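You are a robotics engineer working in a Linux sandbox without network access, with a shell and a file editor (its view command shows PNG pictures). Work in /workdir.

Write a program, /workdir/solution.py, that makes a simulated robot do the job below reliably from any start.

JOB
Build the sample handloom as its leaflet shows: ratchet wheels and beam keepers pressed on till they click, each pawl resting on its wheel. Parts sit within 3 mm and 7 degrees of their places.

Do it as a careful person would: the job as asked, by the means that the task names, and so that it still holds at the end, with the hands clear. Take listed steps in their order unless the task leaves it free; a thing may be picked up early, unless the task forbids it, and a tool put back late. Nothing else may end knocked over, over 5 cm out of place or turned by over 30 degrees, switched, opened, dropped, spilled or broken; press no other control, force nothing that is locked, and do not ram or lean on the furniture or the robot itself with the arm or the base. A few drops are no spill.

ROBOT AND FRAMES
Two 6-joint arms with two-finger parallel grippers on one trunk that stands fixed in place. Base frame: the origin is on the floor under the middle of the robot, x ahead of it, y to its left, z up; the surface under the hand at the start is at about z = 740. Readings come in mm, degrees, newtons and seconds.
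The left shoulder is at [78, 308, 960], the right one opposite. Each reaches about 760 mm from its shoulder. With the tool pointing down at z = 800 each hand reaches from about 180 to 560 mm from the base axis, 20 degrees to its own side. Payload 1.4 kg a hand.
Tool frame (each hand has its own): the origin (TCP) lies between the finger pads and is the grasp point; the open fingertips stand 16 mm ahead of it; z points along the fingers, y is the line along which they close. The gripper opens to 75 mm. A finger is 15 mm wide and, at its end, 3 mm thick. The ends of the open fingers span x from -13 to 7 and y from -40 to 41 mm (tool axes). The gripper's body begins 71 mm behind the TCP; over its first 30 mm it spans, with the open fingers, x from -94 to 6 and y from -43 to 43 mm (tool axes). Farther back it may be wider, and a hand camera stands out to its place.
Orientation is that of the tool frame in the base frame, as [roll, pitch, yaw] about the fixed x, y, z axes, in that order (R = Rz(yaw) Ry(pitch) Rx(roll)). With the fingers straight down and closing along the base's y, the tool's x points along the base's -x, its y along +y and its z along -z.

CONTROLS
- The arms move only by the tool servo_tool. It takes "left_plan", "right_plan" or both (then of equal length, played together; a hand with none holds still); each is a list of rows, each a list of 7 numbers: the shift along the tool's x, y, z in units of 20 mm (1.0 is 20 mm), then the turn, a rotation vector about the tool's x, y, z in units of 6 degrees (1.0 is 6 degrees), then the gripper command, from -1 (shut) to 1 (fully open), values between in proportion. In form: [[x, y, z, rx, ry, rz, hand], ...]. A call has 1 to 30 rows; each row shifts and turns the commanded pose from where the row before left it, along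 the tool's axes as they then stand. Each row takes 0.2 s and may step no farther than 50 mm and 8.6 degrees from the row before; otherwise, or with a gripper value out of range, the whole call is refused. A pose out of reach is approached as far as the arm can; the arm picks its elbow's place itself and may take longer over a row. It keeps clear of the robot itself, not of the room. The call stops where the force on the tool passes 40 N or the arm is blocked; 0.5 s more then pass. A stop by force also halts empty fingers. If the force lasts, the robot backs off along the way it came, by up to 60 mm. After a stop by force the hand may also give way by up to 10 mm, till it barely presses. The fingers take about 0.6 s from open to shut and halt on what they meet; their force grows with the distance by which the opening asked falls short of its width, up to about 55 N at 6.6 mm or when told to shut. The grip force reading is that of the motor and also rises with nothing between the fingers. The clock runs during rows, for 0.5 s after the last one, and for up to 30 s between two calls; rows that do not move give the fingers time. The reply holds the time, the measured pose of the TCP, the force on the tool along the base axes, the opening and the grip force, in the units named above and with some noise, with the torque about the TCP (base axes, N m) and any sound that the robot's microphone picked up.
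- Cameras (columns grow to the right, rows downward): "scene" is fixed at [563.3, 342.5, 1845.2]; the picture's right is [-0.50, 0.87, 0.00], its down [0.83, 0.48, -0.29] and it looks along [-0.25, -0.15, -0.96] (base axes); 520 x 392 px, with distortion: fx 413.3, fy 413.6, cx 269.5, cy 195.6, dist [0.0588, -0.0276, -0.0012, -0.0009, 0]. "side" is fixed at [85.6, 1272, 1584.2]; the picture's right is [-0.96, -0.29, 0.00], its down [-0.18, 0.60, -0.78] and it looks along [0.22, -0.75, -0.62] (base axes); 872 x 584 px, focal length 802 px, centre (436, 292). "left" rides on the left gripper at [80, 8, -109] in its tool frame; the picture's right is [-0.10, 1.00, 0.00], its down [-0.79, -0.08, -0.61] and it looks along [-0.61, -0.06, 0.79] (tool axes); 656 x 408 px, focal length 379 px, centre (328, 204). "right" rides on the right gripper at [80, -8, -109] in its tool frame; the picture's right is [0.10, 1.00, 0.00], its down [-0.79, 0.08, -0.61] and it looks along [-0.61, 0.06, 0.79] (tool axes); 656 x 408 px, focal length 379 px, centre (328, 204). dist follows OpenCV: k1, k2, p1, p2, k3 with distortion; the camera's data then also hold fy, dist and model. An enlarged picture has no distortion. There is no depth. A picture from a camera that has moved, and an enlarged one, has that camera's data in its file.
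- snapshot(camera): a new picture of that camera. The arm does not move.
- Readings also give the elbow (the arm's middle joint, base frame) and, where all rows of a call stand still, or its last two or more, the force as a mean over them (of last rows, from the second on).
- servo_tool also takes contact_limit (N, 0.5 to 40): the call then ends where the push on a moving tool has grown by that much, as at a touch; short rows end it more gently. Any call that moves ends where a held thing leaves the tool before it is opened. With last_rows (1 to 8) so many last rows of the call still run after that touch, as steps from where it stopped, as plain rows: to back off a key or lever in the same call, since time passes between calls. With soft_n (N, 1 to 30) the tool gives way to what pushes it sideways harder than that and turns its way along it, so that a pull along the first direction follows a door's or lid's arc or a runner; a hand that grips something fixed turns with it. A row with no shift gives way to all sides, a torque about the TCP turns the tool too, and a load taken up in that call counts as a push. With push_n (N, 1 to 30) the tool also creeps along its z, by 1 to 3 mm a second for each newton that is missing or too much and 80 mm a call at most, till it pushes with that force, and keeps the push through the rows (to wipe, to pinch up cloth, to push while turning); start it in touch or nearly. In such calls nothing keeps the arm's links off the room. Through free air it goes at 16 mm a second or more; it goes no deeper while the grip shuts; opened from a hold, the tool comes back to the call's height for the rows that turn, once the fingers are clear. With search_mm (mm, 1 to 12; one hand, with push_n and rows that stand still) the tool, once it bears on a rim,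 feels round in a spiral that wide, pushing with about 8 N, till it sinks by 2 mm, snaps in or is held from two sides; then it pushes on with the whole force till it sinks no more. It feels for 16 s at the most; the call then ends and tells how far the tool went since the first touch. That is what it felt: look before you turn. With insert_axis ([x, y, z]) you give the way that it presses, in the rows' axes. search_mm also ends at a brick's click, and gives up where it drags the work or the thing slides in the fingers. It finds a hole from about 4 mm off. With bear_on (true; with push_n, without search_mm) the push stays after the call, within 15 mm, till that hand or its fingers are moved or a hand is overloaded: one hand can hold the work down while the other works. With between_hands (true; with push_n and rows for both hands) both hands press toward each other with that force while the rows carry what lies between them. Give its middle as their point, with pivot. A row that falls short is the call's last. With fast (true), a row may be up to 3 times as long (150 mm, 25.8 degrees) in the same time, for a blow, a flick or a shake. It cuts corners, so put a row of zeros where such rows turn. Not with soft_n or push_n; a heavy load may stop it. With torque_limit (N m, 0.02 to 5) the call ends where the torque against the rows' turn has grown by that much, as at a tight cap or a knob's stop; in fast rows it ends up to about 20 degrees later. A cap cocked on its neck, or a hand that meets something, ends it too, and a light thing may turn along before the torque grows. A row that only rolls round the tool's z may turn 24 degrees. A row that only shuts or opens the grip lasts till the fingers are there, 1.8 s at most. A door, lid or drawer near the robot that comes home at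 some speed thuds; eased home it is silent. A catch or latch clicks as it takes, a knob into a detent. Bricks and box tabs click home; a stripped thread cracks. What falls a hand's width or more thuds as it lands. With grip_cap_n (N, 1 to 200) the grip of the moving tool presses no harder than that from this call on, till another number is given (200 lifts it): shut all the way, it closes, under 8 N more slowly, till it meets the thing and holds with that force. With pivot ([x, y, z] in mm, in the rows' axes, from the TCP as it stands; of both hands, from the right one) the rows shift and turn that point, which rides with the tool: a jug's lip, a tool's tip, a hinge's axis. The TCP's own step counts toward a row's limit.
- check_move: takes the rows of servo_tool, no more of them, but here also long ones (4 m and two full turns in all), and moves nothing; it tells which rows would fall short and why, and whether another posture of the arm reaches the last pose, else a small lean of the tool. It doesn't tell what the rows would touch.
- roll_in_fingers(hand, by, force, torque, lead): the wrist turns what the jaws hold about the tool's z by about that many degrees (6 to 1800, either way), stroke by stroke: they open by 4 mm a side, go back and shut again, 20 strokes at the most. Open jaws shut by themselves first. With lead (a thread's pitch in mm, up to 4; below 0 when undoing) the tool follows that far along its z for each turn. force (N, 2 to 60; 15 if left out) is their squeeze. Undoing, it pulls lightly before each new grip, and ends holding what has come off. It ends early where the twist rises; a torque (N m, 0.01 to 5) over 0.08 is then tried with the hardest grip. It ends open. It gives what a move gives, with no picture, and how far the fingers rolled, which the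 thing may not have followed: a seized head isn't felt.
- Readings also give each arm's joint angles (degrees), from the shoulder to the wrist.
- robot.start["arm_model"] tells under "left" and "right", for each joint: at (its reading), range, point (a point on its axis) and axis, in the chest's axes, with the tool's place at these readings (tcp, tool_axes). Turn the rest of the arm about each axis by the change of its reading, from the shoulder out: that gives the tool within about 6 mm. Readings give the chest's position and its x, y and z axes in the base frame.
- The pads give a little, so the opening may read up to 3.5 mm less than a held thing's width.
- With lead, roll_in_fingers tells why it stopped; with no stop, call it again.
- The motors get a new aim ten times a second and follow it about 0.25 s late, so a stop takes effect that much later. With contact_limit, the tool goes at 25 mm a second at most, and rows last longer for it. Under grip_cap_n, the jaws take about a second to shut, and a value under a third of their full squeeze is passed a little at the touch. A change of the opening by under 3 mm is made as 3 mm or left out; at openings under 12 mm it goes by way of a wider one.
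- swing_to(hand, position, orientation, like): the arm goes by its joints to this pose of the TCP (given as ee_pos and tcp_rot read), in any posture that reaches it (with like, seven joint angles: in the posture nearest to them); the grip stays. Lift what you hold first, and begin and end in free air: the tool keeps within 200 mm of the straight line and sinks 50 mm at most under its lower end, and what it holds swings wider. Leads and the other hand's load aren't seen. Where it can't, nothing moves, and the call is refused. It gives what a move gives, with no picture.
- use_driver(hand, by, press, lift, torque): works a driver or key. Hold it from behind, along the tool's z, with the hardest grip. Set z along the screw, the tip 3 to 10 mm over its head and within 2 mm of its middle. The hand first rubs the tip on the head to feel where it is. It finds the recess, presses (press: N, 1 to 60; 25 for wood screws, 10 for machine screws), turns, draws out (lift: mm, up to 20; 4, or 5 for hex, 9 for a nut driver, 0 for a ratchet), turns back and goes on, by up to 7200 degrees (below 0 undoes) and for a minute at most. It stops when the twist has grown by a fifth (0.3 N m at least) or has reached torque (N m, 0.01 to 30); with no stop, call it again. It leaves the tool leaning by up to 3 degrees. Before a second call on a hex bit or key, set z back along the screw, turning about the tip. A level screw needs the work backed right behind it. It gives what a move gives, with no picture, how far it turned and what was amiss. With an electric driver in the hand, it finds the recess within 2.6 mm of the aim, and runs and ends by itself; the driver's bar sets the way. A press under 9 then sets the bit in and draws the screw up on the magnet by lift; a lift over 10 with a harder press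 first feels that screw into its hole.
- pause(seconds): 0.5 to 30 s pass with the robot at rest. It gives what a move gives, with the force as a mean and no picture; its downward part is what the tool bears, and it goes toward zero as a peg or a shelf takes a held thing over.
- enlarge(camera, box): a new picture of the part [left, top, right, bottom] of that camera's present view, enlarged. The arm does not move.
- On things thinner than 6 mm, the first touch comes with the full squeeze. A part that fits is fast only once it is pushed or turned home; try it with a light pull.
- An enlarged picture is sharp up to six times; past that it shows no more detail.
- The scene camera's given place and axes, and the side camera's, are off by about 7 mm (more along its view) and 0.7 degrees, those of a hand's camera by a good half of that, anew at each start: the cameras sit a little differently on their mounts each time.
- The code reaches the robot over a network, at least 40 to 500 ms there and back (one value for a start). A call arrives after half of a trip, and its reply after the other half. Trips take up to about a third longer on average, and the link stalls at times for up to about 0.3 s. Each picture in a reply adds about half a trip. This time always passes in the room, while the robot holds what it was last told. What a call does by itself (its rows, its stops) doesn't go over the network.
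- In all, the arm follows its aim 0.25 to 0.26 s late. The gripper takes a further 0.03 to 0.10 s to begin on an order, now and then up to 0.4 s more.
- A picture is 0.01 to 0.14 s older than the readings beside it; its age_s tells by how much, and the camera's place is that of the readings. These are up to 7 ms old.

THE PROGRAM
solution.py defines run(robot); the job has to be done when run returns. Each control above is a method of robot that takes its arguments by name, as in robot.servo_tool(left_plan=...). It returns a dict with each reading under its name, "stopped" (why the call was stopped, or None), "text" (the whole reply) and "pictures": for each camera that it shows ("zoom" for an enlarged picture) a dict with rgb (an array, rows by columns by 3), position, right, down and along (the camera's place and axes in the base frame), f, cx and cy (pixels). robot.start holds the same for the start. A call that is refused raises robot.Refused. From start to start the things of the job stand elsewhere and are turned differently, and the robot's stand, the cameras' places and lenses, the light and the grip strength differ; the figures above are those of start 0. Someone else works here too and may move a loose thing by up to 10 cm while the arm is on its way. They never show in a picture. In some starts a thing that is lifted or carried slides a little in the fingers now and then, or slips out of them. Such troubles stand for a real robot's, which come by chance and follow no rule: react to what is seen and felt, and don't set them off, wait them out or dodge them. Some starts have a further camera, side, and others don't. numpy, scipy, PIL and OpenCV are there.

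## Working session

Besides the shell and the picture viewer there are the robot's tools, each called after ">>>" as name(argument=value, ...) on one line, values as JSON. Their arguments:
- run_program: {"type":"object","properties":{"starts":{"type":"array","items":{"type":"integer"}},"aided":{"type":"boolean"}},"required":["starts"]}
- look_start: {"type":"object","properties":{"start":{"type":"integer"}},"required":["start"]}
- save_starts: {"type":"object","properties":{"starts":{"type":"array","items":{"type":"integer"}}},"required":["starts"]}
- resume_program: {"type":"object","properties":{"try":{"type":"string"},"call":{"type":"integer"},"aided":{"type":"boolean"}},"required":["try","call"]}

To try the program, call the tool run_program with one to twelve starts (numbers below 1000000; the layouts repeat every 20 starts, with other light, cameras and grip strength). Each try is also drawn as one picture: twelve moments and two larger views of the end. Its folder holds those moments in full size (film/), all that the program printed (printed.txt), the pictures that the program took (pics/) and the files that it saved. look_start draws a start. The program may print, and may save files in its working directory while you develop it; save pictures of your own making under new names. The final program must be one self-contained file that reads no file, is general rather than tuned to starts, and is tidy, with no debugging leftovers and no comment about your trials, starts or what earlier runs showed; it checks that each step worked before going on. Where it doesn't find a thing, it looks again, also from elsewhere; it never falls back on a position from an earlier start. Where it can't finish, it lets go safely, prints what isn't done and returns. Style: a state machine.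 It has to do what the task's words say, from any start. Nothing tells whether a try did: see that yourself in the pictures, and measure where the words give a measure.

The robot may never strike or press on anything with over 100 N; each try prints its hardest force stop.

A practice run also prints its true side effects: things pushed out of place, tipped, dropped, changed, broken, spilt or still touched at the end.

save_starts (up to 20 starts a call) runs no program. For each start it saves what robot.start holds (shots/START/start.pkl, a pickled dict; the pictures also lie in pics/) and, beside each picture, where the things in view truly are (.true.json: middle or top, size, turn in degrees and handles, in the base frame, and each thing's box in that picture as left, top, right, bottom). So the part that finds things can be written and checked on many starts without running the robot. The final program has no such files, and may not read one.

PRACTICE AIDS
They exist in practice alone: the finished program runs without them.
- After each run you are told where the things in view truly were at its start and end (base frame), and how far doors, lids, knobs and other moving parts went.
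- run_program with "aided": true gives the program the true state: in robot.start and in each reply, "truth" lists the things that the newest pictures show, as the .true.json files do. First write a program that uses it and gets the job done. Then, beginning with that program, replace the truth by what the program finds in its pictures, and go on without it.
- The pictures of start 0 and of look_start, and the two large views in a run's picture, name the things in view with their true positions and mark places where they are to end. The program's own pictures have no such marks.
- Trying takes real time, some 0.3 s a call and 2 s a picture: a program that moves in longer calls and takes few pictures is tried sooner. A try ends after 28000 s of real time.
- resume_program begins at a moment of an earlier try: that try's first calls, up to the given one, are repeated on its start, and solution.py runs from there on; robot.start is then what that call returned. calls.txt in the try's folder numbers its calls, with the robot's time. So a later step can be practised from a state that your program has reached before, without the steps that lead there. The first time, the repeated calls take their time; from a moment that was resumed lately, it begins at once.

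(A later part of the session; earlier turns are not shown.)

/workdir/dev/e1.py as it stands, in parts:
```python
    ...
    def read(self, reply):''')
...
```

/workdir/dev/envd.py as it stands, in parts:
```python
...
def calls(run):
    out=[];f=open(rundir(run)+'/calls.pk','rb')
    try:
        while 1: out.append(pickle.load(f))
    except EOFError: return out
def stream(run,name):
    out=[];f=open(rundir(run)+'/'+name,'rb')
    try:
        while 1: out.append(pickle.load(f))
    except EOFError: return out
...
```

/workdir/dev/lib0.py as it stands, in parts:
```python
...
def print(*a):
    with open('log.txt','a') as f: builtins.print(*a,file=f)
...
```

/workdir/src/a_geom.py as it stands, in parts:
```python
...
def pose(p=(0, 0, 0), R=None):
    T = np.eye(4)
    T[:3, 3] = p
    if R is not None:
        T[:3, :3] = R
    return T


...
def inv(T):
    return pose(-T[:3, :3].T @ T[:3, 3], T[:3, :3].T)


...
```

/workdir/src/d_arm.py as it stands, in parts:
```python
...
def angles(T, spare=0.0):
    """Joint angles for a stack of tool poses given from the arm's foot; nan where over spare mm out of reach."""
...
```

```bash
cd /workdir && sed -n 1,345p src/h_build.py
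```

```text
# ---------------------------------------------------------------- putting a part in

class Insertion:
    """Leads the part in an arm's hand to its seat. Places are told as U, V and the way left to go.

    The arm is too soft to hit a narrow guide at once. So the part lands leaning and a little aside, with its low
    edge over the opening, and is swept across under a light press till that edge meets the guide's wall."""

    LIGHT, FIRM, PUSH = 3.5, 8.0, 4.5
    HOVER, ASTRAY, SPRING, ATTEMPTS = 8.0, 8.0, 2.5, 8

    def __init__(self, world, arm, fitting, seat):
        self.world, self.arm, self.fitting, self.seat, self.part = world, arm, fitting, seat, arm.load
        self.nose = fitting.nose * fitting.way @ seat[:3, :3]
        self.guides = [t for t, T in world.built.items() if gaps(self.part.shape, t.shape, (inv(T) @ seat)[None])[0] < 1.5]
        self.signs, self.steep, self.leaning, self.shift = np.ones(2), 1.0, np.zeros(2, bool), np.zeros(3)

    @property
    def seated(self):
        return shifted(self.world.base.T @ self.seat, self.shift)

    @property
    def frame(self):
        way = self.fitting.way
        return pose(apply(self.seated, self.nose), self.world.base.T[:3, :3] @ np.column_stack([X, np.cross(X, way), -way]))

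    @property
    def spot(self):
        return -self.fitting.aside * self.signs * self.leaning

    def tool(self, across, left):
        """The tool's pose for the part at a place, with its present lean."""
        u, v = np.radians(self.fitting.slant * self.signs * self.leaning * self.steep)
        return self.frame @ pose((*across, left), rot((-v, u, 0))) @ inv(self.frame) @ self.seated @ inv(self.arm.grip)

    def where(self, tool=None):
        return apply(inv(self.frame) @ (self.arm.tool if tool is None else tool) @ self.arm.grip, self.nose)

    def compliance(self):
        axes = self.frame[:3, :3]
        return axes.T @ self.arm.compliance(apply(self.frame, self.where())) @ axes

    def lead(self, across, left):
        self.arm.slide(self.tool(across, left), step=2.5)

    def bear(self, press, push=(0, 0), across=None):
        """Presses the part along its way and pushes it across, in newtons."""
        at = self.where()
        across = np.clip(at[:2] if across is None else across, -self.ASTRAY - 2, self.ASTRAY + 2)
        self.arm.bear(self.tool(across, max(at[2], -5)), [(apply(self.frame, at), self.frame[:3, :3] @ (*push, -press))])

    def leans(self):
        """The ways of leaning the part, as signs and steepness, the roomiest first."""
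        fitting, mover, options = self.fitting, self.world.mover(self.arm), []
        self.leaning = np.ones(2, bool)
        for steep, *signs in itertools.product((1.0, 0.5), *[(-1, 1) if slant > 0 else (-1,) for slant in fitting.slant]):
            self.signs, self.steep = np.array(signs), steep
            qs = self.arm.joints(np.array([self.tool(self.spot * share, fitting.entry + 5) for share in (0, 1)]))
            if np.isfinite(strain(qs)).all():
                options.append(((strain(qs) + cramped(mover.room(qs, 8.0) + 3)).sum() - 7 * steep, signs, steep))
        if not options:
            raise Setback('there is no room to lean the part')
        return [(np.array(signs), steep) for cost, signs, steep in sorted(options) if cost <= min(options)[0] + 3]

    def measure(self):
        """Looks how the part and its guides stand to each other."""
        world, mouth = self.world, apply(self.frame, (0, 0, self.fitting.entry))
        fit = world.look(self.arm, starts=32, close=self.part, slack=2.5)
        if fit.support[self.part] < 0.55 and fit.count[self.part] > 30:
            fit = world.look(self.arm, starts=96, close=self.part, slack=7.0)
        if max(fit.shares(self.part, 30).values(), default=1) < 0.5:
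            raise Setback(f'the {self.part.name} is not in the fingers as it was')
        if fit.share([world.base, *world.built]) < 0.45:
            raise Setback('the loom is not where it was')
        shifts = [apply(t.T @ inv(world.base.T @ world.built[t]), mouth) - mouth for t in self.guides]
        self.shift = np.mean(shifts or [np.zeros(3)], 0)

    def hover(self):
        """Brings the part before its guide as the cameras see it."""
        self.leaning, left = np.ones(2, bool), self.fitting.entry + self.HOVER
        self.arm.settle(self.tool(self.spot, left + 3), 2.0)
        self.measure()
        self.arm.settle(self.tool(self.spot, left), 1.5)

    def descend(self, press, free=False):
        """Moves the part on till it stalls under a press, and tells how far it has to go.

        While it is free it is steered. Against a stop, that would drag it sideways, so there it is pressed."""
        fitting, at, aim = self.fitting, self.where(), self.where(self.arm.aimed)
        start, least, across, left, stalls = at[2], at[2], aim[:2], aim[2], 0
        while at[2] > -3 and stalls < 2:
            self.leaning &= at[2] > fitting.levels - 4
            if free:
                across = self.spot + np.clip(across + 0.6 * (self.spot - at[:2]) - self.spot, -3, 3)
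                left -= np.clip(min(abs(left - level) for level in (*fitting.rims, fitting.short)) / 2, 2.5, 12)
                self.lead(across, left)
                at = self.where()
                free = at[2] - left < (3 if at[2] < fitting.entry + 2 else 6)
            else:
                if at[2] < start - 5:
                    press = self.FIRM if at[2] < min(fitting.rims) - 4 else self.LIGHT
                self.bear(press)
                at = self.where()
                across, left, free = at[:2], at[2] - 0.5, at[2] < least - self.SPRING
                stalls = 0 if at[2] < least - 0.8 else stalls + 1
            least = min(least, at[2])
        return at[2]

    def land(self, rim, across):
        """Lifts the part off a rim, and sets it down again at a place."""
        at, aim = self.where(), across
        top = max(at[2], rim) + 4
        self.lead(at[:2], top)
        for left in top - 1.5 * np.arange(4):
            self.lead(aim, left)
            aim = aim + np.clip(0.6 * (across - self.where()[:2]), -1.2, 1.2)

    def sweep(self, axis, sign, beyond):
        """Pushes the part across till it sinks or stays at least so far beyond its middle, and sets it upright."""
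        way, softness, give = np.eye(2)[axis] * sign, self.compliance()[axis, axis], self.fitting.give[axis]
        start, trail = self.where(), [-np.inf] * 2
        for offset in np.arange(1, 16) * max(3.5, 0.5 * softness):
            self.bear(self.LIGHT, offset / softness * way, start[:2])
            at = self.where()
            trail.append(at[:2] @ way)
            stays = trail[-1] > beyond + give and trail[-1] - trail[-3] < 1.0
            hard = offset - (trail[-1] - start[:2] @ way) > self.PUSH * softness
            if at[2] < start[2] - 3.5 or stays or hard or trail[-1] > self.ASTRAY + give - 3:
                break
        self.bear(self.LIGHT + 1.5, 0.8 * way)
        self.leaning[axis] = False
        self.bear(self.LIGHT + 1.5, 0.8 * way)

    def sweeps(self, rim, axes):
        """Sweeps the part to and fro on a rim. After each sweep it yields how far the part has to go."""
        for k, ((sign, beyond), axis) in enumerate(itertools.product(((1, 0.5), (-1, -1), (1, 2.5)), axes)):
            at, caught = self.where(), (np.arange(2) != axis) & (rim < max(self.fitting.rims))
            self.leaning[list(axes[axes.index(axis):])] = sign > 0 and at[2] > rim - 2.5
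            across = np.where(caught, -0.5, 1) * self.spot
            if self.leaning[axis] and (at[axis] * self.signs[axis] > 2 if k else np.abs(at[:2] - across).max() > 3):
                self.land(rim, across)
                self.bear(self.LIGHT)
            self.sweep(axis, sign * self.signs[axis], beyond)
            yield self.descend(self.FIRM)

    def pecks(self, rim, axes):
        """Where a part cannot lean, it is set down again and again: in the middle, and a little to either side."""
        astray = abs(self.where()[axes[0]]) > 1.8
        for step in (0, 1.6, -3.2, 4.8, -6.4, 4.0, -1.6)[0 if astray else 1:]:
            self.shift = self.shift + step * self.frame[:3, axes[0]]
            self.land(rim, self.spot)
            yield self.descend(self.LIGHT, free=True)

    def attempt(self):
        """Lands the part and works it over each rim that stops it. Tells whether it got home."""
        fitting = self.fitting
        remedies = {rim: (self.sweeps if fitting.slant[axes[0]] else self.pecks)(rim, axes) for rim, axes in fitting.rims.items()}
        self.hover()
        left = self.descend(self.LIGHT, free=True)
        while left > (4 if fitting.clicks else 2.5):
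            rim = min(remedies, key=lambda level: abs(level - left))
            if left > rim + 9 or np.abs(self.where()[:2]).max() > 2 * self.ASTRAY:
                return False
            left = next(remedies[rim], np.inf)
        return (np.abs(self.where()[:2]) < self.ASTRAY + fitting.give).all()

    def back_off(self):
        self.bear(0)
        self.lead(self.where()[:2], self.fitting.entry + self.HOVER)

    def go_home(self):
        for self.signs, self.steep in itertools.islice(itertools.cycle(self.leans()), self.ATTEMPTS):
            if self.attempt():
                return
            self.back_off()
        raise Setback(f'the {self.part.name} does not go in')

    def ease(self):
        """Takes the strain off the arm, so that it does not spring when the fingers open."""
        self.leaning[:] = False
        self.bear(2, across=self.where()[:2] * (self.fitting.give == 0))


class Threading(Insertion):
    """Leads a wheel or a pawl onto its pin, till the inner finger meets the loom.

    The loom's frame rocks away by some mm under the lightest push, so only the cameras tell how far the part is on."""

    ROCK, PUSH, SPRING = 7.0, 7.5, 4.5

    def bear(self, press, push=(0, 0), across=None):
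        """The part is held to its line, since friction would carry the loose beam along with it."""
        super().bear(press, push, self.spot if across is None else across)

    def attempt(self):
        self.hover()
        self.shift = self.shift - self.ROCK * self.frame[:3, 2]
        self.descend(self.LIGHT, free=True)
        self.measure()
        at = self.where()
        if np.abs(at[:2]).max() > self.ASTRAY or at[2] < -self.ASTRAY:
            return False
        if at[2] > self.fitting.short:
            self.sweep(V, self.signs[V], 0.5)
        self.leaning[:] = False
        for press in (3, 4, 5, 6, 7):
            self.bear(press)
        self.measure()
        at = self.where()
        return -self.ASTRAY < at[2] < self.fitting.short and np.linalg.norm(at[:2]) < self.ASTRAY

    def ease(self):
        self.bear(0)


class Laying(Insertion):
    """Lays the shuttle or a keeper into its notches. Nothing guides it along V, so it is set right by sight."""

    def bear(self, press, push=(0, 0), across=None):
        super().bear(press, push, ((self.where() if across is None else across)[U], 0))

    def ease(self):
        self.leaning[:] = False
        self.bear(0)
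        for _ in range(0 if self.arm.clicked else 3):
            self.arm.settle(self.tool((0, 0), 4), 1.5, tries=1)
            self.measure()
            self.arm.settle(self.tool((0, 0), 3.5), 1.0, tries=2)
            self.lead(self.where(self.arm.aimed)[:2], -1.0)
            if abs(self.where()[V]) < 1.6:
                break


class Press:
    """Presses a keeper home with the tips of the shut fingers. Points and turns are in the base's frame."""

    OPENING, MOST = 0.0, 27

    def __init__(self, world, seat):
        self.world, self.foothold, options = world, self.aim_at(seat), []
        for self.arm, self.R in itertools.product(world.arms, self.stances()):
            tool = self.tool(self.foothold, self.OPENING)
            qs = self.arm.joints(np.array([shifted(tool, 8 * Z), tool @ pose(-Planner.BACK * Z)]))
            if np.isfinite(strain(qs)).all():
                aims = np.array([self.arm.strained(tool, self.pushes(tool, force)) for force in (0, self.MOST)])
                cost = strain(np.clip([*qs, aims[1]], LOWEST + 1, HIGHEST - 1)).mean() + np.abs(aims[1] - qs[0]).max() / 8
                options.append((cost + 8 * (1 + self.R[2, 2]), self.arm, self.R, qs, aims))
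        options = [(cost + cramped(min(*Mover(arm, world.things, self.OPENING).room(qs, 8.0),
                                       *Mover.guard(arm, aims, self.OPENING) + 8), 2.0), arm, R)
                   for cost, arm, R, qs, aims in sorted(options, key=lambda option: option[0])[:60]]
        cost, self.arm, self.R = min(options, key=lambda option: option[0], default=(np.inf, None, None))
        if not np.isfinite(cost):
            raise Setback('there is no room to press the part home')

    @staticmethod
    def aim_at(seat):
        return seat[:3, 3] + 13 * Z

    @staticmethod
    def stances():
        return [turn(Y, a) @ turn(X, b) @ turn(Z, yaw) @ DOWN
                for a in range(-40, 41, 20) for b in range(-40, 41, 20) for yaw in range(0, 360, 45)]

    def tip(self, opening):
        """The point of the tool that bears down."""
        return TIP - np.clip(60 * self.R[2] * (1, 1, 0), (-5.5, -2, 0), (5.5, 2, 0))

    def tool(self, point, opening):
        return self.world.base.T @ pose(point - self.R @ self.tip(opening), self.R)

    def pushes(self, tool, force):
        return [(apply(tool, self.tip(self.arm.opening)), -force * Z)]

    def where(self):
        return apply(inv(self.world.base.T) @ self.arm.tool, self.tip(self.arm.opening))

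    def anchor(self):
        return np.r_[self.foothold[:2], self.where()[2]]

    def bear(self, force):
        tool = self.tool(self.anchor(), self.arm.opening)
        self.arm.bear(tool, self.pushes(tool, force))

    def land(self):
        arm, world = self.arm, self.world
        if not world.other(arm).watching:
            world.park(world.other(arm))
        arm.jaws(self.OPENING)
        world.reach(arm, self.tool(self.foothold, self.OPENING) @ pose(-30 * Z))
        world.look(arm, starts=24)
        arm.settle(self.tool(self.foothold + 8 * Z, self.OPENING))
        arm.slide(self.tool(self.foothold - 3 * Z, self.OPENING), step=2.0)

    def step(self, force):
        """Presses with a force, and tells whether the fingers are still where they belong."""
        self.bear(force)
        return self.where()[2] > self.foothold[2] - 14

    def leave(self):
        self.arm.slide(self.arm.aimed @ pose(-Planner.BACK * Z), step=5.0)

    def run(self):
        """Presses ever harder till the part clicks, and tells whether it did."""
        self.land()
        self.arm.clicked = False
        for force in range(3, self.MOST + 1, 2):
            if not self.step(force) or self.arm.clicked:
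                break
        for force in np.arange(force - 6, -6, -6).clip(0):
            self.bear(force)
        self.leave()
        return self.arm.clicked


class Clamp(Press):
    """Presses a wheel home: one fingertip leans on the beam's core, and the other one squeezes the wheel on.

    The beam lies loose, so it is that fingertip's friction that holds it against the push, and its load keeps the
    loom from sliding."""

    OPENING = 62.0

    @staticmethod
    def aim_at(seat):
        return np.array([seat[0, 3], -65, 55.6])

    @staticmethod
    def stances():
        return [turn(Y, lean) @ turn(X, 11) @ turn(Z, yaw) @ DOWN for lean in range(-40, 41, 10) for yaw in (0, 180)]

    def tip(self, opening):
        return TIP + np.sign(self.R[1, 1]) * opening / 2 * Y

    def pushes(self, tool, force):
        inner = self.tip(self.arm.opening)
        return [(apply(tool, inner), -(force + 7) * Z), (apply(tool, inner * (1, -1, 1)), force * self.world.base.T[:3, 1])]

    def anchor(self):
        return np.r_[self.foothold[0], self.where()[1:]]

    def land(self):
        super().land()
        for opening in (54, 47, 42):
            self.bear(0)
            self.arm.jaws(opening)
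```

```bash
cd /workdir && sed -n 346,720p src/h_build.py
```

```text
    def step(self, force):
        self.bear(force)
        self.arm.jaws(0, squeeze=2 + 0.7 * force)
        return self.arm.opening > 24

    def leave(self):
        """Opened wide, the inner finger would push the beam out of the wheel again."""
        self.arm.jaws(self.arm.opening + 3, squeeze=3)
        super().leave()


def haul(world, goal):
    """Draws the base along the table to about a pose, by one of its ledges."""
    base, kind = world.base, kind_of('base')
    things = [t for t in world.things if t is not base]
    costs = np.array([kind.costs + sum(working(arm, things, T @ kind.tools, kind.openings, Planner.LIFT * Z) for T in (base.T, goal))
                      for arm in world.arms])
    if not np.isfinite(costs.min()):
        raise Setback('there is no way to take hold of the base')
    side, k = np.unravel_index(costs.argmin(), costs.shape)
    arm, tool, opening = world.arms[side], kind.tools[k], kind.openings[k]
    world.reach(arm, base.T @ tool @ pose(-Planner.BACK * Z))
    world.look(arm, starts=24)
    if not arm.seize(base.T @ tool, opening, kind.widths[k]):
        raise Setback('the fingers missed the base')
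    grip, way, pull = inv(arm.tool) @ base.T, unit(goal[:3, 3] - base.T[:3, 3]), 1
    for T in line(arm.tool, goal @ inv(grip), 10.0):
        for pull in range(pull, 11):
            arm.bear(T, [(T[:3, 3], pull * way + 1.5 * Z)])
            if (T[:3, 3] - arm.tool[:3, 3]) @ way < 4:
                break
    arm.relax()
    moved = arm.tool @ grip
    base.T = flat(*moved[:2, 3], base.T[2, 3], heading(moved))
    arm.let_go(opening)
    world.park(arm)
    for holder in world.holders:
        world.refit(holder)


# ---------------------------------------------------------------- the job

class Builder:
    """The state machine: each state does one thing, checks it, and returns the next state or raises a Setback."""

    PATIENCE, HOPELESS, MARGIN = 8, 1000.0, 15 * X

    def __init__(self, robot):
        self.world, self.steps = World(robot), leaflet_steps()
        self.place, self.legs, self.holding, self.insertion = None, [], None, None
        self.setbacks, self.misses, self.rested, self.hauls, self.inspections = 0, [], None, 0, 0

    def run(self, state):
        while state:
            try:
                state = state()
            except (Setback, self.world.robot.Refused) as setback:
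                print(f'Setback: {setback}.')
                self.setbacks += 1
                state = self.recover if self.setbacks <= self.PATIENCE else self.give_up
                if self.setbacks > self.PATIENCE + 2:
                    break
        undone = [place.kind for place in self.places if not place.done]
        print('Not done: ' + ', '.join(undone) + '.' if undone else 'The loom is built.')

    @property
    def places(self):
        return [place for step in self.steps for place in step]

    @property
    def part(self):
        return self.place.part

    @property
    def held(self):
        """The leg by which the part is in a hand, if it is."""
        if self.holding and self.holding.arm.load:
            self.holding.tool = inv(self.holding.arm.grip)
            return self.holding
        return None

    def planner(self, leeway):
        world = self.world
        return Planner(world.arms, world.things, self.part, self.place, world.base.T, leeway, self.setbacks)

    def rise(self):
        for arm in self.world.arms:
            self.world.travel(arm, np.r_[arm.q[0], arm.parked[1:5], arm.q[5]])
            self.world.park(arm)
        return self.survey

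    def survey(self):
        self.world.survey()
        return self.calibrate

    def calibrate(self):
        for arm in self.world.arms:
            self.world.calibrate(arm)
            self.world.park(arm)
        return self.lay_out

    def effort(self, base, whole=True):
        """What it would cost to build the loom with the base at a pose: the whole work, or just putting the parts in."""
        things, total = [Thing(t.name, t.shape, base if t.name == 'base' else t.T) for t in self.world.things], 0.0
        loose = list(things)
        for place in itertools.takewhile(lambda _: whole or total < self.HOPELESS, self.places):
            part = loose.pop([t.name for t in loose].index(place.kind))
            planner = Planner(self.world.arms, things, part, place, base)
            total += min(planner.plan()[0] if whole else np.min(list(planner.last_costs.values())), self.HOPELESS)
            part.T = base @ place.home
        return total

    def lay_out(self):
        """The base is alike both ways round, so the pinned side goes where the hands work best."""
        base = self.world.base
        effort, base.T = min(((self.effort(T), T) for T in base.T @ kind_of('base').alike), key=lambda option: option[0])
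        self.world.anchors[base] = base.T
        if not self.hauls:
            effort += self.effort(shifted(base.T, self.MARGIN), whole=False)
        return self.choose if effort < self.HOPELESS or self.hauls > 2 else self.draw_near

    def draw_near(self):
        """Moves the base to where the hands can work all round it. The trays tell how near the table surely reaches."""
        world, base, options = self.world, self.world.base, []
        trays = [t for t in world.holders if t is not base]
        edge = min(apply(t.T, t.shape.corners)[:, 0].min() for t in trays)
        for nearer, turned in itertools.product(range(25, 151, 25), (-15, 0, 15)):
            goals = [shifted(base.T @ spun(Z, turned), (-nearer, aside, 0)) for aside in (0, 12, -12, 25, -25)]
            rooms = [Obstacles(trays).room([(base.shape, line(base.T, goal, 20.0))], 8.0).min() for goal in goals]
            goal = goals[np.argmax(rooms)]
            overhang = max(edge - apply(goal, base.shape.corners)[:, 0].min(), 0)
            if max(rooms) > 3 and overhang < 110:
                effort = min(self.effort(shifted(T, self.MARGIN), whole=False) for T in goal @ kind_of('base').alike)
                options.append((effort + overhang / 25 + nearer / 80 + abs(turned) / 15, goal))
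        cost, goal = min(options, key=lambda option: option[0], default=(np.inf, None))
        if cost > self.HOPELESS:
            return self.choose
        self.hauls += 1
        haul(world, goal)
        return self.lay_out

    def choose(self):
        place = next((p for p in self.places if not p.done), None)
        if not place:
            return self.inspect
        self.place, self.setbacks, self.misses, self.rested = place, 0, [], None
        place.part = next(t for t in self.world.named(place.kind) if t not in self.world.built)
        return self.plan

    def plan(self):
        held = self.held
        plans = (self.planner(leeway).plan(held)[1] for leeway in ((3.5,) if held else (1.8, 3.0)))
        self.legs = next(filter(None, plans), None)
        if not self.legs and held:
            return self.put_back
        if not self.legs:
            raise Setback(f'there is no way to bring the {self.part.name} to its place')
        if not held:
            return self.spot
        return {Leg.PLACE: self.carry, Leg.PASS: self.offer, Leg.PUT_DOWN: self.put_down}[self.legs[0].ending]

    def spot(self):
        """Brings the open hand before the part and looks where exactly that is."""
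        world, leg, part, offered = self.world, self.legs[0], self.part, self.held
        arm, before = leg.arm, leg.tool @ pose(-Planner.BACK * Z)
        if not offered:
            world.park(world.other(arm))
        arm.jaws(OPEN if world.mover(arm, OPEN).room([arm.joints(part.T @ before)])[0] > 5 else leg.opening)
        world.reach(arm, part.T @ before)
        for _ in range(3):
            middle = apply(part.T, part.shape.middle)
            play = Freedom([part], middle, 2.5, 2) if offered else Freedom([part], middle, (2.5, 2.5, 0.3), (1, 1, 3))
            if world.look(arm, [part], [play], 24).support[part] < (0.45 if offered or self.setbacks else 0.6):
                self.misses.append(middle)
                raise Setback(f'the {part.name} is not where it was')
            if apart(arm.tool, part.T @ before)[0] < 4:
                return self.grasp
            arm.settle(part.T @ before, 2.0)
        raise Setback(f'the hand does not get to the {part.name}')

    def levering(self):
        """A keeper that is wedged in the gap would lift its tray. Tells the turn by which its head levers it out."""
        world, leg, part = self.world, self.legs[0], self.part
        tray, stem = world.named('fittings tray')[0], apply(part.T, (0, 0, -14))
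        if part.name != 'keeper' or GAP.depth(apply(inv(tray.T), [stem]))[0] > 0:
            return pose()
        tips = np.array(mirrored(lambda s: twist(np.r_[ORIGIN, 0.5 * s * tray.T[:3, 1]], stem)))
        qs = leg.arm.joints(shifted(tips @ part.T @ leg.tool, 7 * Z))
        rooms = Mover(leg.arm, [t for t in world.things if t is not part], leg.width).room(np.nan_to_num(qs), 8.0)
        costs = strain(qs) + cramped(rooms, 4.0)
        if not np.isfinite(costs.min()):
            raise Setback('there is no room to lever the keeper out')
        return tips[costs.argmin()]

    def grasp(self):
        leg, part, giving = self.legs[0], self.part, self.held
        arm, levering = leg.arm, self.levering()
        if not arm.seize(part.T @ leg.tool, leg.opening, leg.width):
            raise Setback(f'the fingers missed the {part.name}')
        if not giving:
            self.rested = Thing(part.name, part.shape, part.T, part.holder)
        self.holding, self.place.fast = leg, False
        arm.take(part, inv(leg.tool))
        if giving:
            giving.arm.let_go(giving.opening)
        else:
            arm.slide(levering @ arm.aimed, step=3.0)
            arm.slide(shifted(arm.aimed, Planner.LIFT * Z), step=8.0)
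        arm.carry()
        return self.weigh

    def weigh(self):
        """Looks how the part sits in the fingers. If that can't be made out, it is put back."""
        arm = self.holding.arm
        for slack in (2.0, 7.0):
            if self.world.look(arm, starts=48, slack=slack).support[self.part] > 0.45:
                return self.plan
            arm.grip = arm.flush
        return self.put_back

    def put_back(self):
        self.legs = [self.held.until(self.rested.T, Leg.PUT_BACK)]
        return self.put_down

    def offer(self):
        leg = self.legs.pop(0)
        self.world.reach(leg.arm, leg.end @ leg.tool)
        self.world.look(leg.arm)
        return self.spot

    def put_down(self):
        world, leg, part = self.world, self.legs[0], self.part
        arm = leg.arm
        world.park(world.other(arm))
        world.reach(arm, shifted(leg.end, Planner.LIFT * Z) @ leg.tool)
        world.look(arm)
        arm.settle(shifted(leg.end, 8 * Z) @ inv(arm.grip))
        arm.slide(shifted(arm.aimed, -14 * Z), step=3.0)
        arm.slide(shifted(arm.tool, -2 * Z), step=5.0)
        arm.let_go(leg.opening)
        part.holder = world.holder_under(part)
        self.setbacks += 1
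        if self.setbacks > self.PATIENCE:
            return self.finish
        return self.search if leg.ending == Leg.PUT_BACK else self.plan

    def carry(self):
        world, arm = self.world, self.legs[0].arm
        fitting, end = self.place.fitting, self.legs[0].end
        manner = {'wheel': Threading, 'pawl': Threading, 'keeper': Laying, 'shuttle': Laying}.get(self.part.name, Insertion)
        insertion = manner(world, arm, fitting, inv(world.base.T) @ end)
        world.park(world.other(arm))
        world.reach(arm, insertion.tool((0, 0), fitting.entry + Planner.STAND_OFF))
        world.look(arm, starts=24)
        sought = [self.part, Thing(self.part.name, self.part.shape, end), *(insertion.guides or [world.base])]
        world.watch(world.other(arm), apply(insertion.frame, (0, 0, fitting.entry)), sought, (arm.tool @ arm.mount)[:3, 3])
        self.insertion = insertion
        return self.insert

    def insert(self):
        insertion = self.insertion
        insertion.arm.clicked = False
        insertion.go_home()
        insertion.ease()
        return self.release

    def release(self):
        leg, seat, self.insertion = self.legs.pop(0), self.insertion.seat, None
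        self.world.build_in(self.part, self.place.settling @ seat)
        leg.arm.let_go(leg.opening)
        self.place.fast, self.place.pressed = leg.arm.clicked or not self.place.fitting.clicks, False
        return self.check if self.place.fast else self.press

    def press(self):
        manner = Clamp if self.part.name == 'wheel' else Press
        self.place.pressed = True
        self.place.fast = any(manner(self.world, self.world.built[self.part]).run() for _ in range(2))
        if not self.place.fast:
            raise Setback(f'the {self.part.name} does not click')
        return self.check

    def sits(self, place, arm):
        """Looks, and if in doubt from elsewhere again, whether a part sits in its place.

        A part that has clicked home may lie hidden under others."""
        world, part = self.world, place.part
        for again in (False, True):
            if again:
                arm = world.show(apply(world.base.T, place.home[:3, 3]), part) or arm
            play = Freedom([part], part.T[:3, 3], 1.5 + 0.015 * (part.shape.high - part.shape.low), 2, part.T[:3, :3])
            fit = world.look(arm, [part], [play], 32, close=part)
            if fit.support[part] > 0.5 and fit.count[part] > 25 and place.holds(inv(world.base.T) @ part.T):
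                return True
        return fit.count[part] <= 25 and place.fitting.clicks

    def check(self):
        arm = min(self.world.arms, key=lambda arm: apart(arm.tool, self.part.T)[0])
        if not self.sits(self.place, arm):
            raise Setback(f'the {self.part.name} is not in its place')
        self.place.done = True
        return self.choose

    def inspect(self):
        """Looks whether the parts that sit loosest are still in their places."""
        self.inspections += 1
        for self.place in self.steps[-2] + self.steps[-1]:
            if not self.sits(self.place, self.world.nearest(self.world.base.T[:3, 3])):
                self.place.done, self.setbacks, self.misses, self.rested = False, 0, [], None
                return self.search if self.inspections < 4 else self.finish
        return self.finish

    def withdraw(self, arm):
        """Takes the strain off an arm, and draws it and its load back from whatever they touch."""
        arm.relax()
        if not arm.load and arm.opening > arm.asked + 3:
            arm.jaws(arm.opening + 8)
        for _ in range(2):
            if self.world.mover(arm).room([arm.q])[0] < 6:
                out = self.insertion.frame[:3, 2] if self.insertion else Z
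                with contextlib.suppress(Setback):
                    arm.slide(shifted(arm.aimed, 40 * (out if arm.load else -arm.tool[:3, 2])), step=8.0)

    def recover(self):
        """Frees both hands after a setback, and takes the job up again from what is found."""
        for arm in sorted(self.world.arms, key=lambda arm: bool(arm.load)):
            self.withdraw(arm)
        self.insertion = None
        if not self.place:
            return self.rise
        if not self.held:
            return self.search
        for holder in self.world.holders:
            self.world.refit(holder)
        return self.weigh

    def search(self):
        """Finds the trays, the base and the part anew."""
        world, part = self.world, self.part
        world.built.pop(part, None)
        if self.rested and apart(part.T, self.rested.T)[0] < Planner.LIFT + 30:
            part.T, part.holder = self.rested.T, self.rested.holder
        for arm in world.arms:
            world.park(arm)
        for holder in world.holders:
            world.refit(holder)
        self.rested = None
        if not Search(world, part, self.misses).run():
            raise Setback(f'the {part.name} is not to be found')
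        part.holder, seat = world.holder_under(part), inv(world.base.T) @ part.T
        if not self.place.holds(seat) or self.place.pressed and not self.place.fast:
            return self.plan
        world.build_in(part, min(self.place.home @ kind_of(part.name).alike, key=lambda T: apart(T, seat)[1]))
        return self.press if self.place.fitting.clicks and not self.place.fast else self.check

    def give_up(self):
        for arm in self.world.arms:
            self.withdraw(arm)
        if not self.held:
            return self.finish
        _, self.legs = min(self.planner(3.5).freeing([(0, self.held)], np.inf), key=lambda plan: plan[0], default=(0, []))
        return self.put_down if self.legs else self.finish

    def finish(self):
        for arm in self.world.arms:
            self.world.park(arm)
        return None


def run(robot):
    builder = Builder(robot)
    builder.run(builder.rise)
```

```bash
cd /workdir && grep -v TEXT runs/050_start73/log.txt | grep -n -B28 Traceback | cut -c1-260; cat dev/debug.py | head -150
```

```text
1095-1353 == release heddle clock 1855 real 1590
1096-1355 == check heddle clock 1858 real 1591
1097-1358    fit 189  sc 809 cam [ 0.2  1.2 -0.5] 0.3 | heddle 0.95/398 [ 0.9  0.1 -0.1] 0.4 | fittings tray 0.78/207 [0.5 0.  0. ] 0.0 | base 0.77/92  | frame tray 0.82/171  | plain side 0.82/275  | pinned side 0.95/176  | post 0.86/190  | post 0.90/125  | ra
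1098-1358    placed 1.2 0.4
1099-1358    play plai[ 0.2 -0.   0. ] pinn[-0.  0.  0.] post[-0.2  0.1  0. ] post[-0.1  0.1  0. ] rail[0.  0.1 0. ] rail[0.2 0.  0. ] clot[-0.2  0.9  0. ] warp[0.2 1.1 0. ] keep[-0.   0.5  0. ] keep[-0.   0.1  0. ] keep[0.  0.6 0. ] keep[0.  0.5 0. ] pawl[0. 
1100-1358 == choose heddle clock 1858 real 1595
1101-1358 == plan shuttle clock 1858 real 1595
1102-1358    PLAN shuttle 7.0 [('left', 'place')]
1103-1358 == spot shuttle clock 1858 real 1596
1104-1362    fit 190  sc 92 cam [-0.5 -1.   0. ] 0.5 | shuttle 0.34/140 [ 2.2  8.1 -0. ] 1.7 | fittings tray 0.47/160 [0.2 1.1 0. ] 0.1 | base 0.82/92  | plain side 0.97/64  | rail 0.91/34  0.9s
1105-1362    SETBACK the shuttle is not where it was
1106-1362 == recover shuttle clock 1872 real 1601
1107-1366 == search shuttle clock 1877 real 1603
1108-1369    fit 191  sc 81 cam [-0.  0.  0.] 0.0 | fittings tray 0.79/259 [-2.5 -0.4  0. ] 0.0 | shuttle 0.30/132 [-2.5 -0.4 -0. ] 0.0 0.3s
1109-1370    fit 192  sc 478 cam [-0.  0.  0.] 0.0 | base 0.64/205 [0.2 0.1 0. ] 0.0 | cloth beam 0.67/126 [0.2 0.1 0. ] 0.0 | warp beam 0.74/196  | wheel 0.84/43  | wheel 0.87/39  | pawl 0.98/61  | pawl 0.86/56  | keeper 0.97/35  | keeper 0.78/37  | keeper 0.
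1110-1371    fit 193  sc 73 cam [-0.  0.  0.] 0.0 | frame tray 0.83/259 [-0.1  0.2  0. ] 0.0 0.1s
1111-1372    GUESSES (array([ 406.5, -151.4,  755. ]), ['0.90 [ 430.7 -149.2  755. ]'])
1112-1375    fit 194  sc 121 cam [ 0.3 -2.   0.5] 0.1 | fittings tray 0.73/160 [0.2 0.9 0. ] 0.1 | base 0.90/103 [-0.6  1.1  0. ] 0.2 | plain side 0.97/38  | pinned side 0.85/41  | post 0.00/1  | rail 0.94/104  | warp beam 1.00/6  | wheel 0.71/7  | keeper 0.62
1113-1378    fit 195  sc 137 cam [-1.1 -2.7  0.9] 0.1 | fittings tray 0.72/158 [ 1.3 -0.3  0. ] 0.1 | base 0.89/156 [-0.1  0.7  0. ] 0.0 | plain side 0.94/64  | rail 0.92/95  | warp beam 0.94/17  | keeper 0.93/58  0.7s
1114-1379    ident 25s [(94, 142), (107, 145), (127, 141)]
1115-1379    EXAMINE ('0.73', 'from', array([ 406.5, -151.4,  755.5]), 'to', array([ 432.3, -148.2,  753.9]), 'up', [-0.01, 0.04, 1.0])
1116-1379 == plan shuttle clock 1897 real 1645
1117-1379    PLAN shuttle 12.0 [('left', 'place')]
1118-1379 == spot shuttle clock 1897 real 1652
1119-1384    fit 196  sc 107 cam [-2.5  1.7 -2.2] 0.4 | shuttle 0.93/131 [ 2.   1.  -0.5] 0.8 | fittings tray 0.78/159 [ 1.5 -3.7  0. ] 0.0 | base 0.90/77  | plain side 0.97/58  | rail 0.75/4  0.3s
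1120-1387    fit 197  sc 112 cam [ 0.4  0.8 -0.4] 0.1 | shuttle 0.94/131 [ 1.  -0.1 -0.3] 0.3 | fittings tray 0.72/160 [-0.2 -0.4  0. ] 0.0 | base 0.81/80  | plain side 0.98/61  | rail 0.83/6  0.4s
1121-1387 == grasp shuttle clock 1932 real 1662
1122-1398 == weigh shuttle clock 1944 real 1668
1123:1399 Traceback (most recent call last):

# ================================================================ DEV ONLY
import pickle, io, os, time, builtins, traceback, base64, zlib
np.set_printoptions(precision=1, suppress=True, linewidth=200)
_SH = dict(SHAPES); _SH.update(F0=FINGERS[0], F1=FINGERS[1], PALM=PALM, HAND=HAND, L0=LINKS[0], L1=LINKS[1], L2=LINKS[2], TRUNK=TRUNK, SHO=SHOULDERS)
_ID = {id(v): k for k, v in _SH.items()}
class D: n = 0; robot = None; t0 = time.time(); k = 0; builder = None; clock = 0; live = False; pic = 0
def log(*a):
    if not D.live: return builtins.print(*a)
    with open('log.txt', 'a') as f: builtins.print(D.n, *a, file=f)
class _P(pickle.Pickler):
    def persistent_id(s, o):
        if id(o) in _ID: return 'S' + _ID[id(o)]
        if isinstance(o, Spy): return 'robot'
        if isinstance(o, type) and globals().get(o.__name__) is o: return 'C' + o.__name__
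class _U(pickle.Unpickler):
    def persistent_load(s, k): return D.robot if k == 'robot' else _SH[k[1:]] if k[0] == 'S' else globals()[k[1:]]
View.screens = []
def dumps(o):
    b = io.BytesIO(); _P(b, 2).dump(o); return zlib.compress(b.getvalue())
def loads(b): return _U(io.BytesIO(zlib.decompress(b))).load()
def _slim(r): return {k: v for k, v in r.items() if k not in ('pictures', 'arm_model', 'truth')}
class Spy:
    def __init__(s, r): s.r = r; s.start = r.start; s.Refused = r.Refused; s.truth = r.start.get('truth')
    def __getattr__(s, name):
        f = getattr(s.r, name)
        def call(**kw):
            D.n += 1
            r = f(**kw)
            if r.get('truth'): s.truth = r['truth']
            if r.get('pictures'): D.pic = D.n; open('piclist.txt', 'a').write('%d\n' % D.n)
            D.clock = r.get('clock', D.clock)
            t = r.get('text', '')
            if r.get('stopped'): log('   STOPPED', r['stopped'])
            odd = [l for l in t.split('\n') if not l.startswith(('left_', 'right_', 'chest', 'left j', 'right j', 'clock'))]
            odd = [l for l in odd if not l.startswith(('stops so far', 'stopped in'))]
            if odd and name == 'servo_tool': log('   TEXT', odd, {k: v for k, v in r.items() if not k.startswith(('left', 'right', 'chest', 'clock', 'text', 'pictures', 'truth'))})
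            with open('calls.pk', 'ab') as o: pickle.dump((D.n, name, kw, _slim(r)), o)
            return r
        return call
_read = Arm.read
def _read2(s, r): _read(s, _slim(r))
Arm.read = _read2
def overlay(fit, view, gamma=.7):
    im = np.ascontiguousarray((255 * (view.rgb[:, :, ::-1] / 255) ** gamma).astype(np.uint8))
    for m in fit.marks:
        if m.view is view:
            for p, t in zip(m.pixels, m.trust): cv2.circle(im, tuple(int(round(c * 16)) for c in p), 14, (0, 255, 0) if t > .55 else (0, 0, 255), -1, cv2.LINE_AA, 4)
    return im
_fit = Fit.__init__
def _fit2(s, views, things, scene, freedoms, *a, **k):
    before = {t: t.T for t in list(things) + list(views)}; t0 = time.time()
    _fit(s, views, things, scene, freedoms, *a, **k)
    D.fit = s
    if getattr(D, 'quiet', False): return
    def mv(t):
        p = apply(before[t], t.shape.middle) if isinstance(t, Thing) else before[t][:3, 3]
        d = untwist(t.T @ inv(before[t]), p); return '%s %.1f' % (d[:3], np.degrees(np.linalg.norm(d[3:])))
    D.k += 1; own = [f.members[0] for f in freedoms if len(f.members) == 1 and f.basis.shape[1] == 6]
    log('   fit', D.k, 'W' if len(a) > 1 and a[:2] == (64, 160) else '', 'sc %.0f' % s.score, 'cam', mv(views[0]), '|', ' | '.join('%s %.2f/%d %s' % (t.name, s.support[t], s.count[t], mv(t) if i < 2 or t in own else '') for i, t in enumerate([t for t in things if s.count[t] or t in own])), '%.1fs' % (time.time() - t0))
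    if D.live:
        for i, v in enumerate(views[::-1][:3 if len(views) < 4 and D.n > 33 else 1]): cv2.imwrite('f%04d_%d.jpg' % (D.k, D.pic - i), overlay(s, v), [1, 80])
    D.fit = s
Fit.__init__ = _fit2
_play = Arm.play
def _play2(s, qs, **k):
    ok = _play(s, qs, **k)
    if D.live:
        with open('joints.pk', 'ab') as o: pickle.dump((D.n, s.name, np.array(qs), s.q, s.force, k), o)
    return ok
Arm.play = _play2
_look = World.look
def _look2(s, *a, **k):
    if D.live: open('look%04d.pk' % (D.n + 1), 'wb').write(dumps((s, a, k)))
    return _look(s, *a, **k)
World.look = _look2
def _wrap(name):
    f = getattr(Builder, name)
    def state(s, *a, **k):
        if D.live:
            open('state%04d_%s.pk' % (D.n, name), 'wb').write(dumps((s, name, D.n, D.k)))
            log('==', name, getattr(getattr(s, 'place', None), 'kind', ''), 'clock %.0f real %.0f' % (D.clock, time.time() - D.t0))
            if STOP and STOP(s, name): raise KeyboardInterrupt
        try: return f(s, *a, **k)
        except Setback as e: log('   SETBACK', e); raise
        finally:
            if name == 'check' and s.part in s.world.built:
                w = s.world; log('   placed', *('%.1f' % v for v in apart(s.part.T, w.base.T @ w.built[s.part])))
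                log('   play', ' '.join('%s%s' % (t.name[:4], (inv(w.base.T) @ t.T)[:3, 3] - T[:3, 3]) for t, T in w.built.items() if D.fit.count.get(t, 0) > 30))
    state.__name__ = name
    setattr(Builder, name, state)
import re as _re, inspect as _in
for _n in STATES: _wrap(_n)
def run(robot):
    D.robot = Spy(robot); D.live = True; D.t0 = time.time()
    try:
        if RESUME:
            b, name, D.n, D.k = loads(base64.b64decode(RESUME))
            D.robot.start = dict(robot.start, pictures={c: dict(p, rgb=np.zeros(p['rgb'], np.uint8)) for c, p in CAMS.items()})
            for old, new in zip(sum(b.steps, []), sum(leaflet_steps(), [])): old.fitting, old.T, old.home, old.settling = new.fitting, new.T, new.home, new.settling
            for p in b.places:
                if p.done and p.kind == 'pawl': b.world.built[p.part] = min(p.home @ kind_of('pawl').alike, key=lambda T: apart(T, b.world.built[p.part])[1])
            for a in b.world.arms: a.__dict__.setdefault('squeeze', 200); a.__dict__.setdefault('width', a.opening)
            b.world.__dict__.setdefault('anchors', {t: t.T for t in b.world.holders})
            for p in b.places: p.__dict__.setdefault('fast', p.done); p.__dict__.setdefault('pressed', False)
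            for k, v in dict(setbacks=0, misses=[], rested=None, inspections=0, hauls=0).items(): b.__dict__.setdefault(k, v)
            if 'holding' not in b.__dict__:
                b.holding = next((l for l in [*b.legs, b.giving] if l and l.arm.load), None)
                if name not in ('insert', 'release'): b.insertion = None
            if getattr(b, 'insertion', None) and b.place: b.insertion.fitting = b.place.fitting
        else:
            b, name = Builder(D.robot), 'rise'
        D.builder = b
        if EXPERIMENT: EXPERIMENT(b, name)
        else: b.run(getattr(b, name))
    except KeyboardInterrupt: log('stopped on purpose')
    except Exception: log(traceback.format_exc()); builtins.print(traceback.format_exc()[-100:])
    log('END clock %.0f real %.0f' % (D.clock, time.time() - D.t0))
def true_of(name,near):
    ts=[t for t in (D.robot.truth or []) if name in t['name']]
    return min(ts,key=lambda t:np.linalg.norm(np.array(t['centre'])-near)) if ts else None
def show(I,tag='',truth=False):
    a=I.arm; R=inv(I.frame)@a.tool@a.grip@inv(I.seated)@I.frame; t=''
    if truth:
        a.robot.snapshot(camera=a.name); t=true_of(a.load.name.split()[-1],a.load.T[:3,3]); t=t and (t['centre'],t['foot_top_z'],t['yaw'],t['tilt'])
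    log(tag,'at',I.where(),'tilt',np.degrees(rotvec(R)),'F',a.force@I.frame[:3,:3],t)
def extra(a): return [l for l in a.reply['text'].split('\n') if not l.startswith(('left_','right_','chest','left j','right j'))]

def _trace(name, cls=Insertion):
    f = getattr(cls, name)
    def g(s, *a, **k):
        r = f(s, *a, **k)
        if name == 'lead': show(s, '      L')
        elif name == 'bear': show(s, '      B%.0f%s' % (a[0], np.array(a[1]) if len(a) > 1 else ''))
        elif name == 'measure': show(s, '    measure shift %s' % s.shift)
        elif name == 'hover': show(s, '    hover %s' % s.signs)
        elif name == 'attempt': log('    ATTEMPT', s.part.name, r)
        return r
    setattr(cls, name, g)
for _n in ('lead', 'bear', 'hover', 'measure', 'attempt'): _trace(_n)
_trace('attempt', Threading)
_cb = Press.bear
def _cb2(s, f):
    _cb(s, f); a = s.arm
    log('      C%d' % f, 'tip', s.where() - s.foothold, 'open', a.opening, 'F', a.force @ s.world.base.T[:3, :3], 'off %.0f %.1f' % apart(a.tool, a.aimed), a.clicked)
Press.bear = _cb2

def _tr(cls, name, fmt):
    f = getattr(cls, name)
    def g(s, *a, **k):
```

```bash
cd /workdir && cat dev/envd.py dev/fake.py; cat dev/lg.sh dev/sum.sh
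```

```text
exec(open('/workdir/dev/env.py').read())
STATES=[];STOP=None
exec(compile(open('/workdir/dev/debug.py').read(),'debug','exec'))
def undist(p):
    Km=np.array([[p['f'],0,p['cx']-.5],[0,p.get('fy',p['f']),p['cy']-.5],[0,0,1]])
    q=dict(p); q['rgb']=cv2.undistort(p['rgb'],Km,np.array(p.get('dist',[0]*5)),None,K(p)); return q
def rundir(r): return glob.glob('/workdir/runs/%s*'%r)[0]
class Replay:
    "hands back the recorded pictures from call n on"
    def __init__(s,run,n=0):
        s.d=rundir(run); s.n=n; s.start={'pictures':{c:loadpic(None,sorted(glob.glob('/workdir/runs/*_start%s/pics/000_%s.png'%(s.d.split('start')[-1],c)))[0]) for c in('scene','left','right')}}
    def _next(s):
        ns=[int(x) for x in open(s.d+'/piclist.txt')]; fs=sorted([f for f in glob.glob(s.d+'/pics/*.png') if not os.path.basename(f).startswith('000_')],key=lambda f:int(os.path.basename(f).split('_')[0]))
        i=[k for k,n in enumerate(ns) if n>s.n][0]; s.n=ns[i]; f=fs[i-len(ns)]
        return {'pictures':{f.split('_')[-1][:-4]:loadpic(None,f)}}
    def snapshot(s,**k): return s._next()
    def enlarge(s,**k): return s._next()
def upgrade(b):
    b.world.__dict__.setdefault('anchors', {t: t.T for t in b.world.holders})
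    for p in b.places: p.__dict__.setdefault('fast', p.done); p.__dict__.setdefault('pressed', False)
    return b
def state(run,n):
    D.robot=Replay(run,n); f=sorted(glob.glob(rundir(run)+'/state%04d_*.pk'%n),key=os.path.getmtime)[0]; return upgrade(loads(open(f,'rb').read())[0])
def relook(run,n):
    D.robot=Replay(run,n-1); return loads(open(rundir(run)+'/look%04d.pk'%n,'rb').read())
def calls(run):
    out=[];f=open(rundir(run)+'/calls.pk','rb')
    try:
        while 1: out.append(pickle.load(f))
    except EOFError: return out
def stream(run,name):
    out=[];f=open(rundir(run)+'/'+name,'rb')
    try:
        while 1: out.append(pickle.load(f))
    except EOFError: return out
def ld(run,n,name): D.robot=Replay(run,n); return upgrade(loads(open(glob.glob(rundir(run)+'/state%04d_%s.pk'%(n,name))[0],'rb').read())[0])
def why(arm,things,tool,opening,away):
    for tag,T in (('at',tool),('back',tool@pose(-45*Z)),('away',shifted(tool,away))):
        q=arm.joints(T); s=''
        if np.isfinite(q).all():
            rs=sorted((Mover(arm,[t],opening).obstacles.room(arm.pieces([q],opening)[:-1])[0],t.name) for t in things)[:2]
            s='%s guard %.1f'%([(round(float(r),1),n) for r,n in rs],Mover.guard(arm,[q],opening)[0])
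        print('  ',tag,q,'%.1f'%strain(q),s)
exec(open('/workdir/dev/envd.py').read())
class Fake:
    "perfect kinematics, the same pictures again and again: only good for finding exceptions"
    class Refused(Exception): pass
    def __init__(s,world,run):
        s.w=world; s.start=Replay(run).start; s.truth=None
        s.T={a.name:a.nominal@frames(a.aim[None])[3,0] for a in world.arms}; s.o={a.name:a.opening for a in world.arms}
    def servo_tool(s,**k):
        for h in s.T:
            for r in k.get(h+'_plan',[]):
                s.T[h]=s.T[h]@pose(np.array(r[:3])*20,rot(np.radians(np.array(r[3:6])*6))); s.o[h]=max((r[6]+1)*37.5,13)
        out={'stopped':None}
        for h,T in s.T.items(): out.update({h+'_ee_pos':T[:3,3],h+'_tcp_rot':Rotation.from_matrix(T[:3,:3]).as_euler('xyz',degrees=True),h+'_opening':s.o[h],h+'_contact_force':[0,0,0]})
        return out
    def snapshot(s,camera): return {'pictures':{camera:s.start['pictures'][camera]}}
    def enlarge(s,camera,box): return {'pictures':{'zoom':s.start['pictures'][camera]}}
def faked(run,n):
    b=state(run,n); f=Fake(b.world,run); b.world.robot=f; D.robot=f
    for a in b.world.arms: a.robot=f
    return b
#!/bin/bash
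# lg.sh RUN FROMCALL [TOCALL] [width]
d=$(ls -d /workdir/runs/$1* | head -1); awk -v a=${2:-0} -v b=${3:-99999} '($1+0>=a && $1+0<=b) || $1!~/^[0-9]+$/' $d/log.txt | cut -c1-${4:-200}
#!/bin/bash
for d in /workdir/runs/$1_start*; do echo "-- ${d##*start}: $(grep -E 'ATTEMPT|placed|SETB|STOPP|Error' $d/log.txt | sed -E 's/ +/ /g; s/ATTEMPT //; s/(\.[0-9])[0-9]+/\1/g; s/ True/+/; s/ False/-/; s/^[0-9]+ placed/=/; s/ (side|beam)//' | cut -c1-90 | tr '\n' ';' | sed 's/;=/=/g' | cut -c1-${2:-700})"; done
```

```bash
cd /workdir && cat > dev/t.py <<'E'
exec(open('/workdir/dev/envd.py').read())
js=stream('050_start73','joints.pk')
for n,name,qs,q,f,k in js[-8:]: print(n,name,qs[-1],q,f)
c=calls('050_start73')
print(c[-2][3]['left_ee_pos'],c[-2][3]['left_tcp_rot'],c[-2][3]['left_joint angles'])
# how far is the model from the readings near stretch
import collections
worst=[]
for n,name,kw,r in c:
    for a in ('left','right'):
        if a+'_ee_pos' in r:
            nominal=pose((60,(1 if a=='left' else -1)*300,960))
            R = Rotation.from_euler('xyz', r[a + '_tcp_rot'], degrees=True).as_matrix()
            q=angles((inv(nominal)@pose(r[a+'_ee_pos'],R))[None])[0]
            if not np.isfinite(q).all() or q[2]<30: worst.append((n,a,q,r[a+'_joint angles']))
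for w in worst[-12:]: print(w)
E
python3 dev/t.py
```

```text
1391 left [-54.7  79.8  25.3  59.5  24.2  54.7] [-54.7  79.8  24.5  60.1  24.5  55. ] [-0.4  0.   2. ]
1392 left [-54.7  79.8  25.3  59.5  24.2  54.7] [-54.7  79.7  25.4  58.9  24.1  54.6] [ 0.1 -1.2  1. ]
1393 left [-54.7  79.8  25.3  59.5  24.2  54.7] [-54.7  81.8  21.4  61.6  24.1  54.5] [ 2.3 -5.4 -0.4]
1394 left [-54.7  79.8  25.3  59.5  24.2  54.7] [-54.7  78.5  27.   57.8  24.2  54.9] [-5.8  8.3  1.8]
1395 left [-54.7  79.8  25.3  59.5  24.2  54.7] [-54.7  79.6  25.6  59.2  24.2  54.8] [ 2.5 -4.4 -0.3]
1396 left [-54.7  79.8  25.3  59.5  24.2  54.7] [-54.7  81.4  21.9  61.4  24.2  54.6] [ 4.7 -6.2  2. ]
1397 left [-54.7  79.8  25.3  59.5  24.2  54.7] [-54.7  81.4  21.9  61.4  24.2  54.6] [ 3.4 -6.   1.3]
1398 left [-54.7  77.   20.7  66.8  24.1  54.7] [-54.5   nan   nan   nan  24.   54.5] [-2.   2.   2.2]
[421.1, -146.9, 821.2] [-179.0, 29.2, -176.1] [54.6, 78.2, 0.0, 15.3, 69.3, 114.0, 54.5]
(1391, 'left', array([-54.7,  79.8,  24.5,  60.1,  24.5,  55. ]), [54.7, 79.6, 0.0, 24.9, 59.9, 114.5, 55.0])
(1392, 'left', array([-54.7,  79.7,  25.4,  58.9,  24.1,  54.6]), [54.7, 79.7, 0.0, 25.4, 59.0, 114.0, 54.6])
(1393, 'left', array([-54.7,  81.8,  21.4,  61.6,  24.1,  54.5]), [54.7, 81.7, 0.0, 21.6, 61.6, 114.1, 54.5])
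(1394, 'left', array([-54.7,  78.5,  27. ,  57.8,  24.2,  54.9]), [54.7, 78.4, 0.0, 27.2, 57.7, 114.2, 54.9])
(1395, 'left', array([-54.7,  79.6,  25.6,  59.2,  24.2,  54.8]), [54.7, 79.9, 0.0, 24.9, 59.6, 114.2, 54.7])
(1396, 'left', array([-54.7,  81.4,  21.9,  61.4,  24.2,  54.6]), [54.7, 82.0, 0.0, 20.7, 62.0, 114.2, 54.6])
(1397, 'left', array([-54.7,  81.4,  21.9,  61.4,  24.2,  54.6]), [54.7, 82.0, 0.0, 20.7, 62.0, 114.2, 54.6])
(1398, 'left', array([-54.5,   nan,   nan,   nan,  24. ,  54.5]), [54.6, 78.2, 0.0, 15.3, 69.3, 114.0, 54.5])
```

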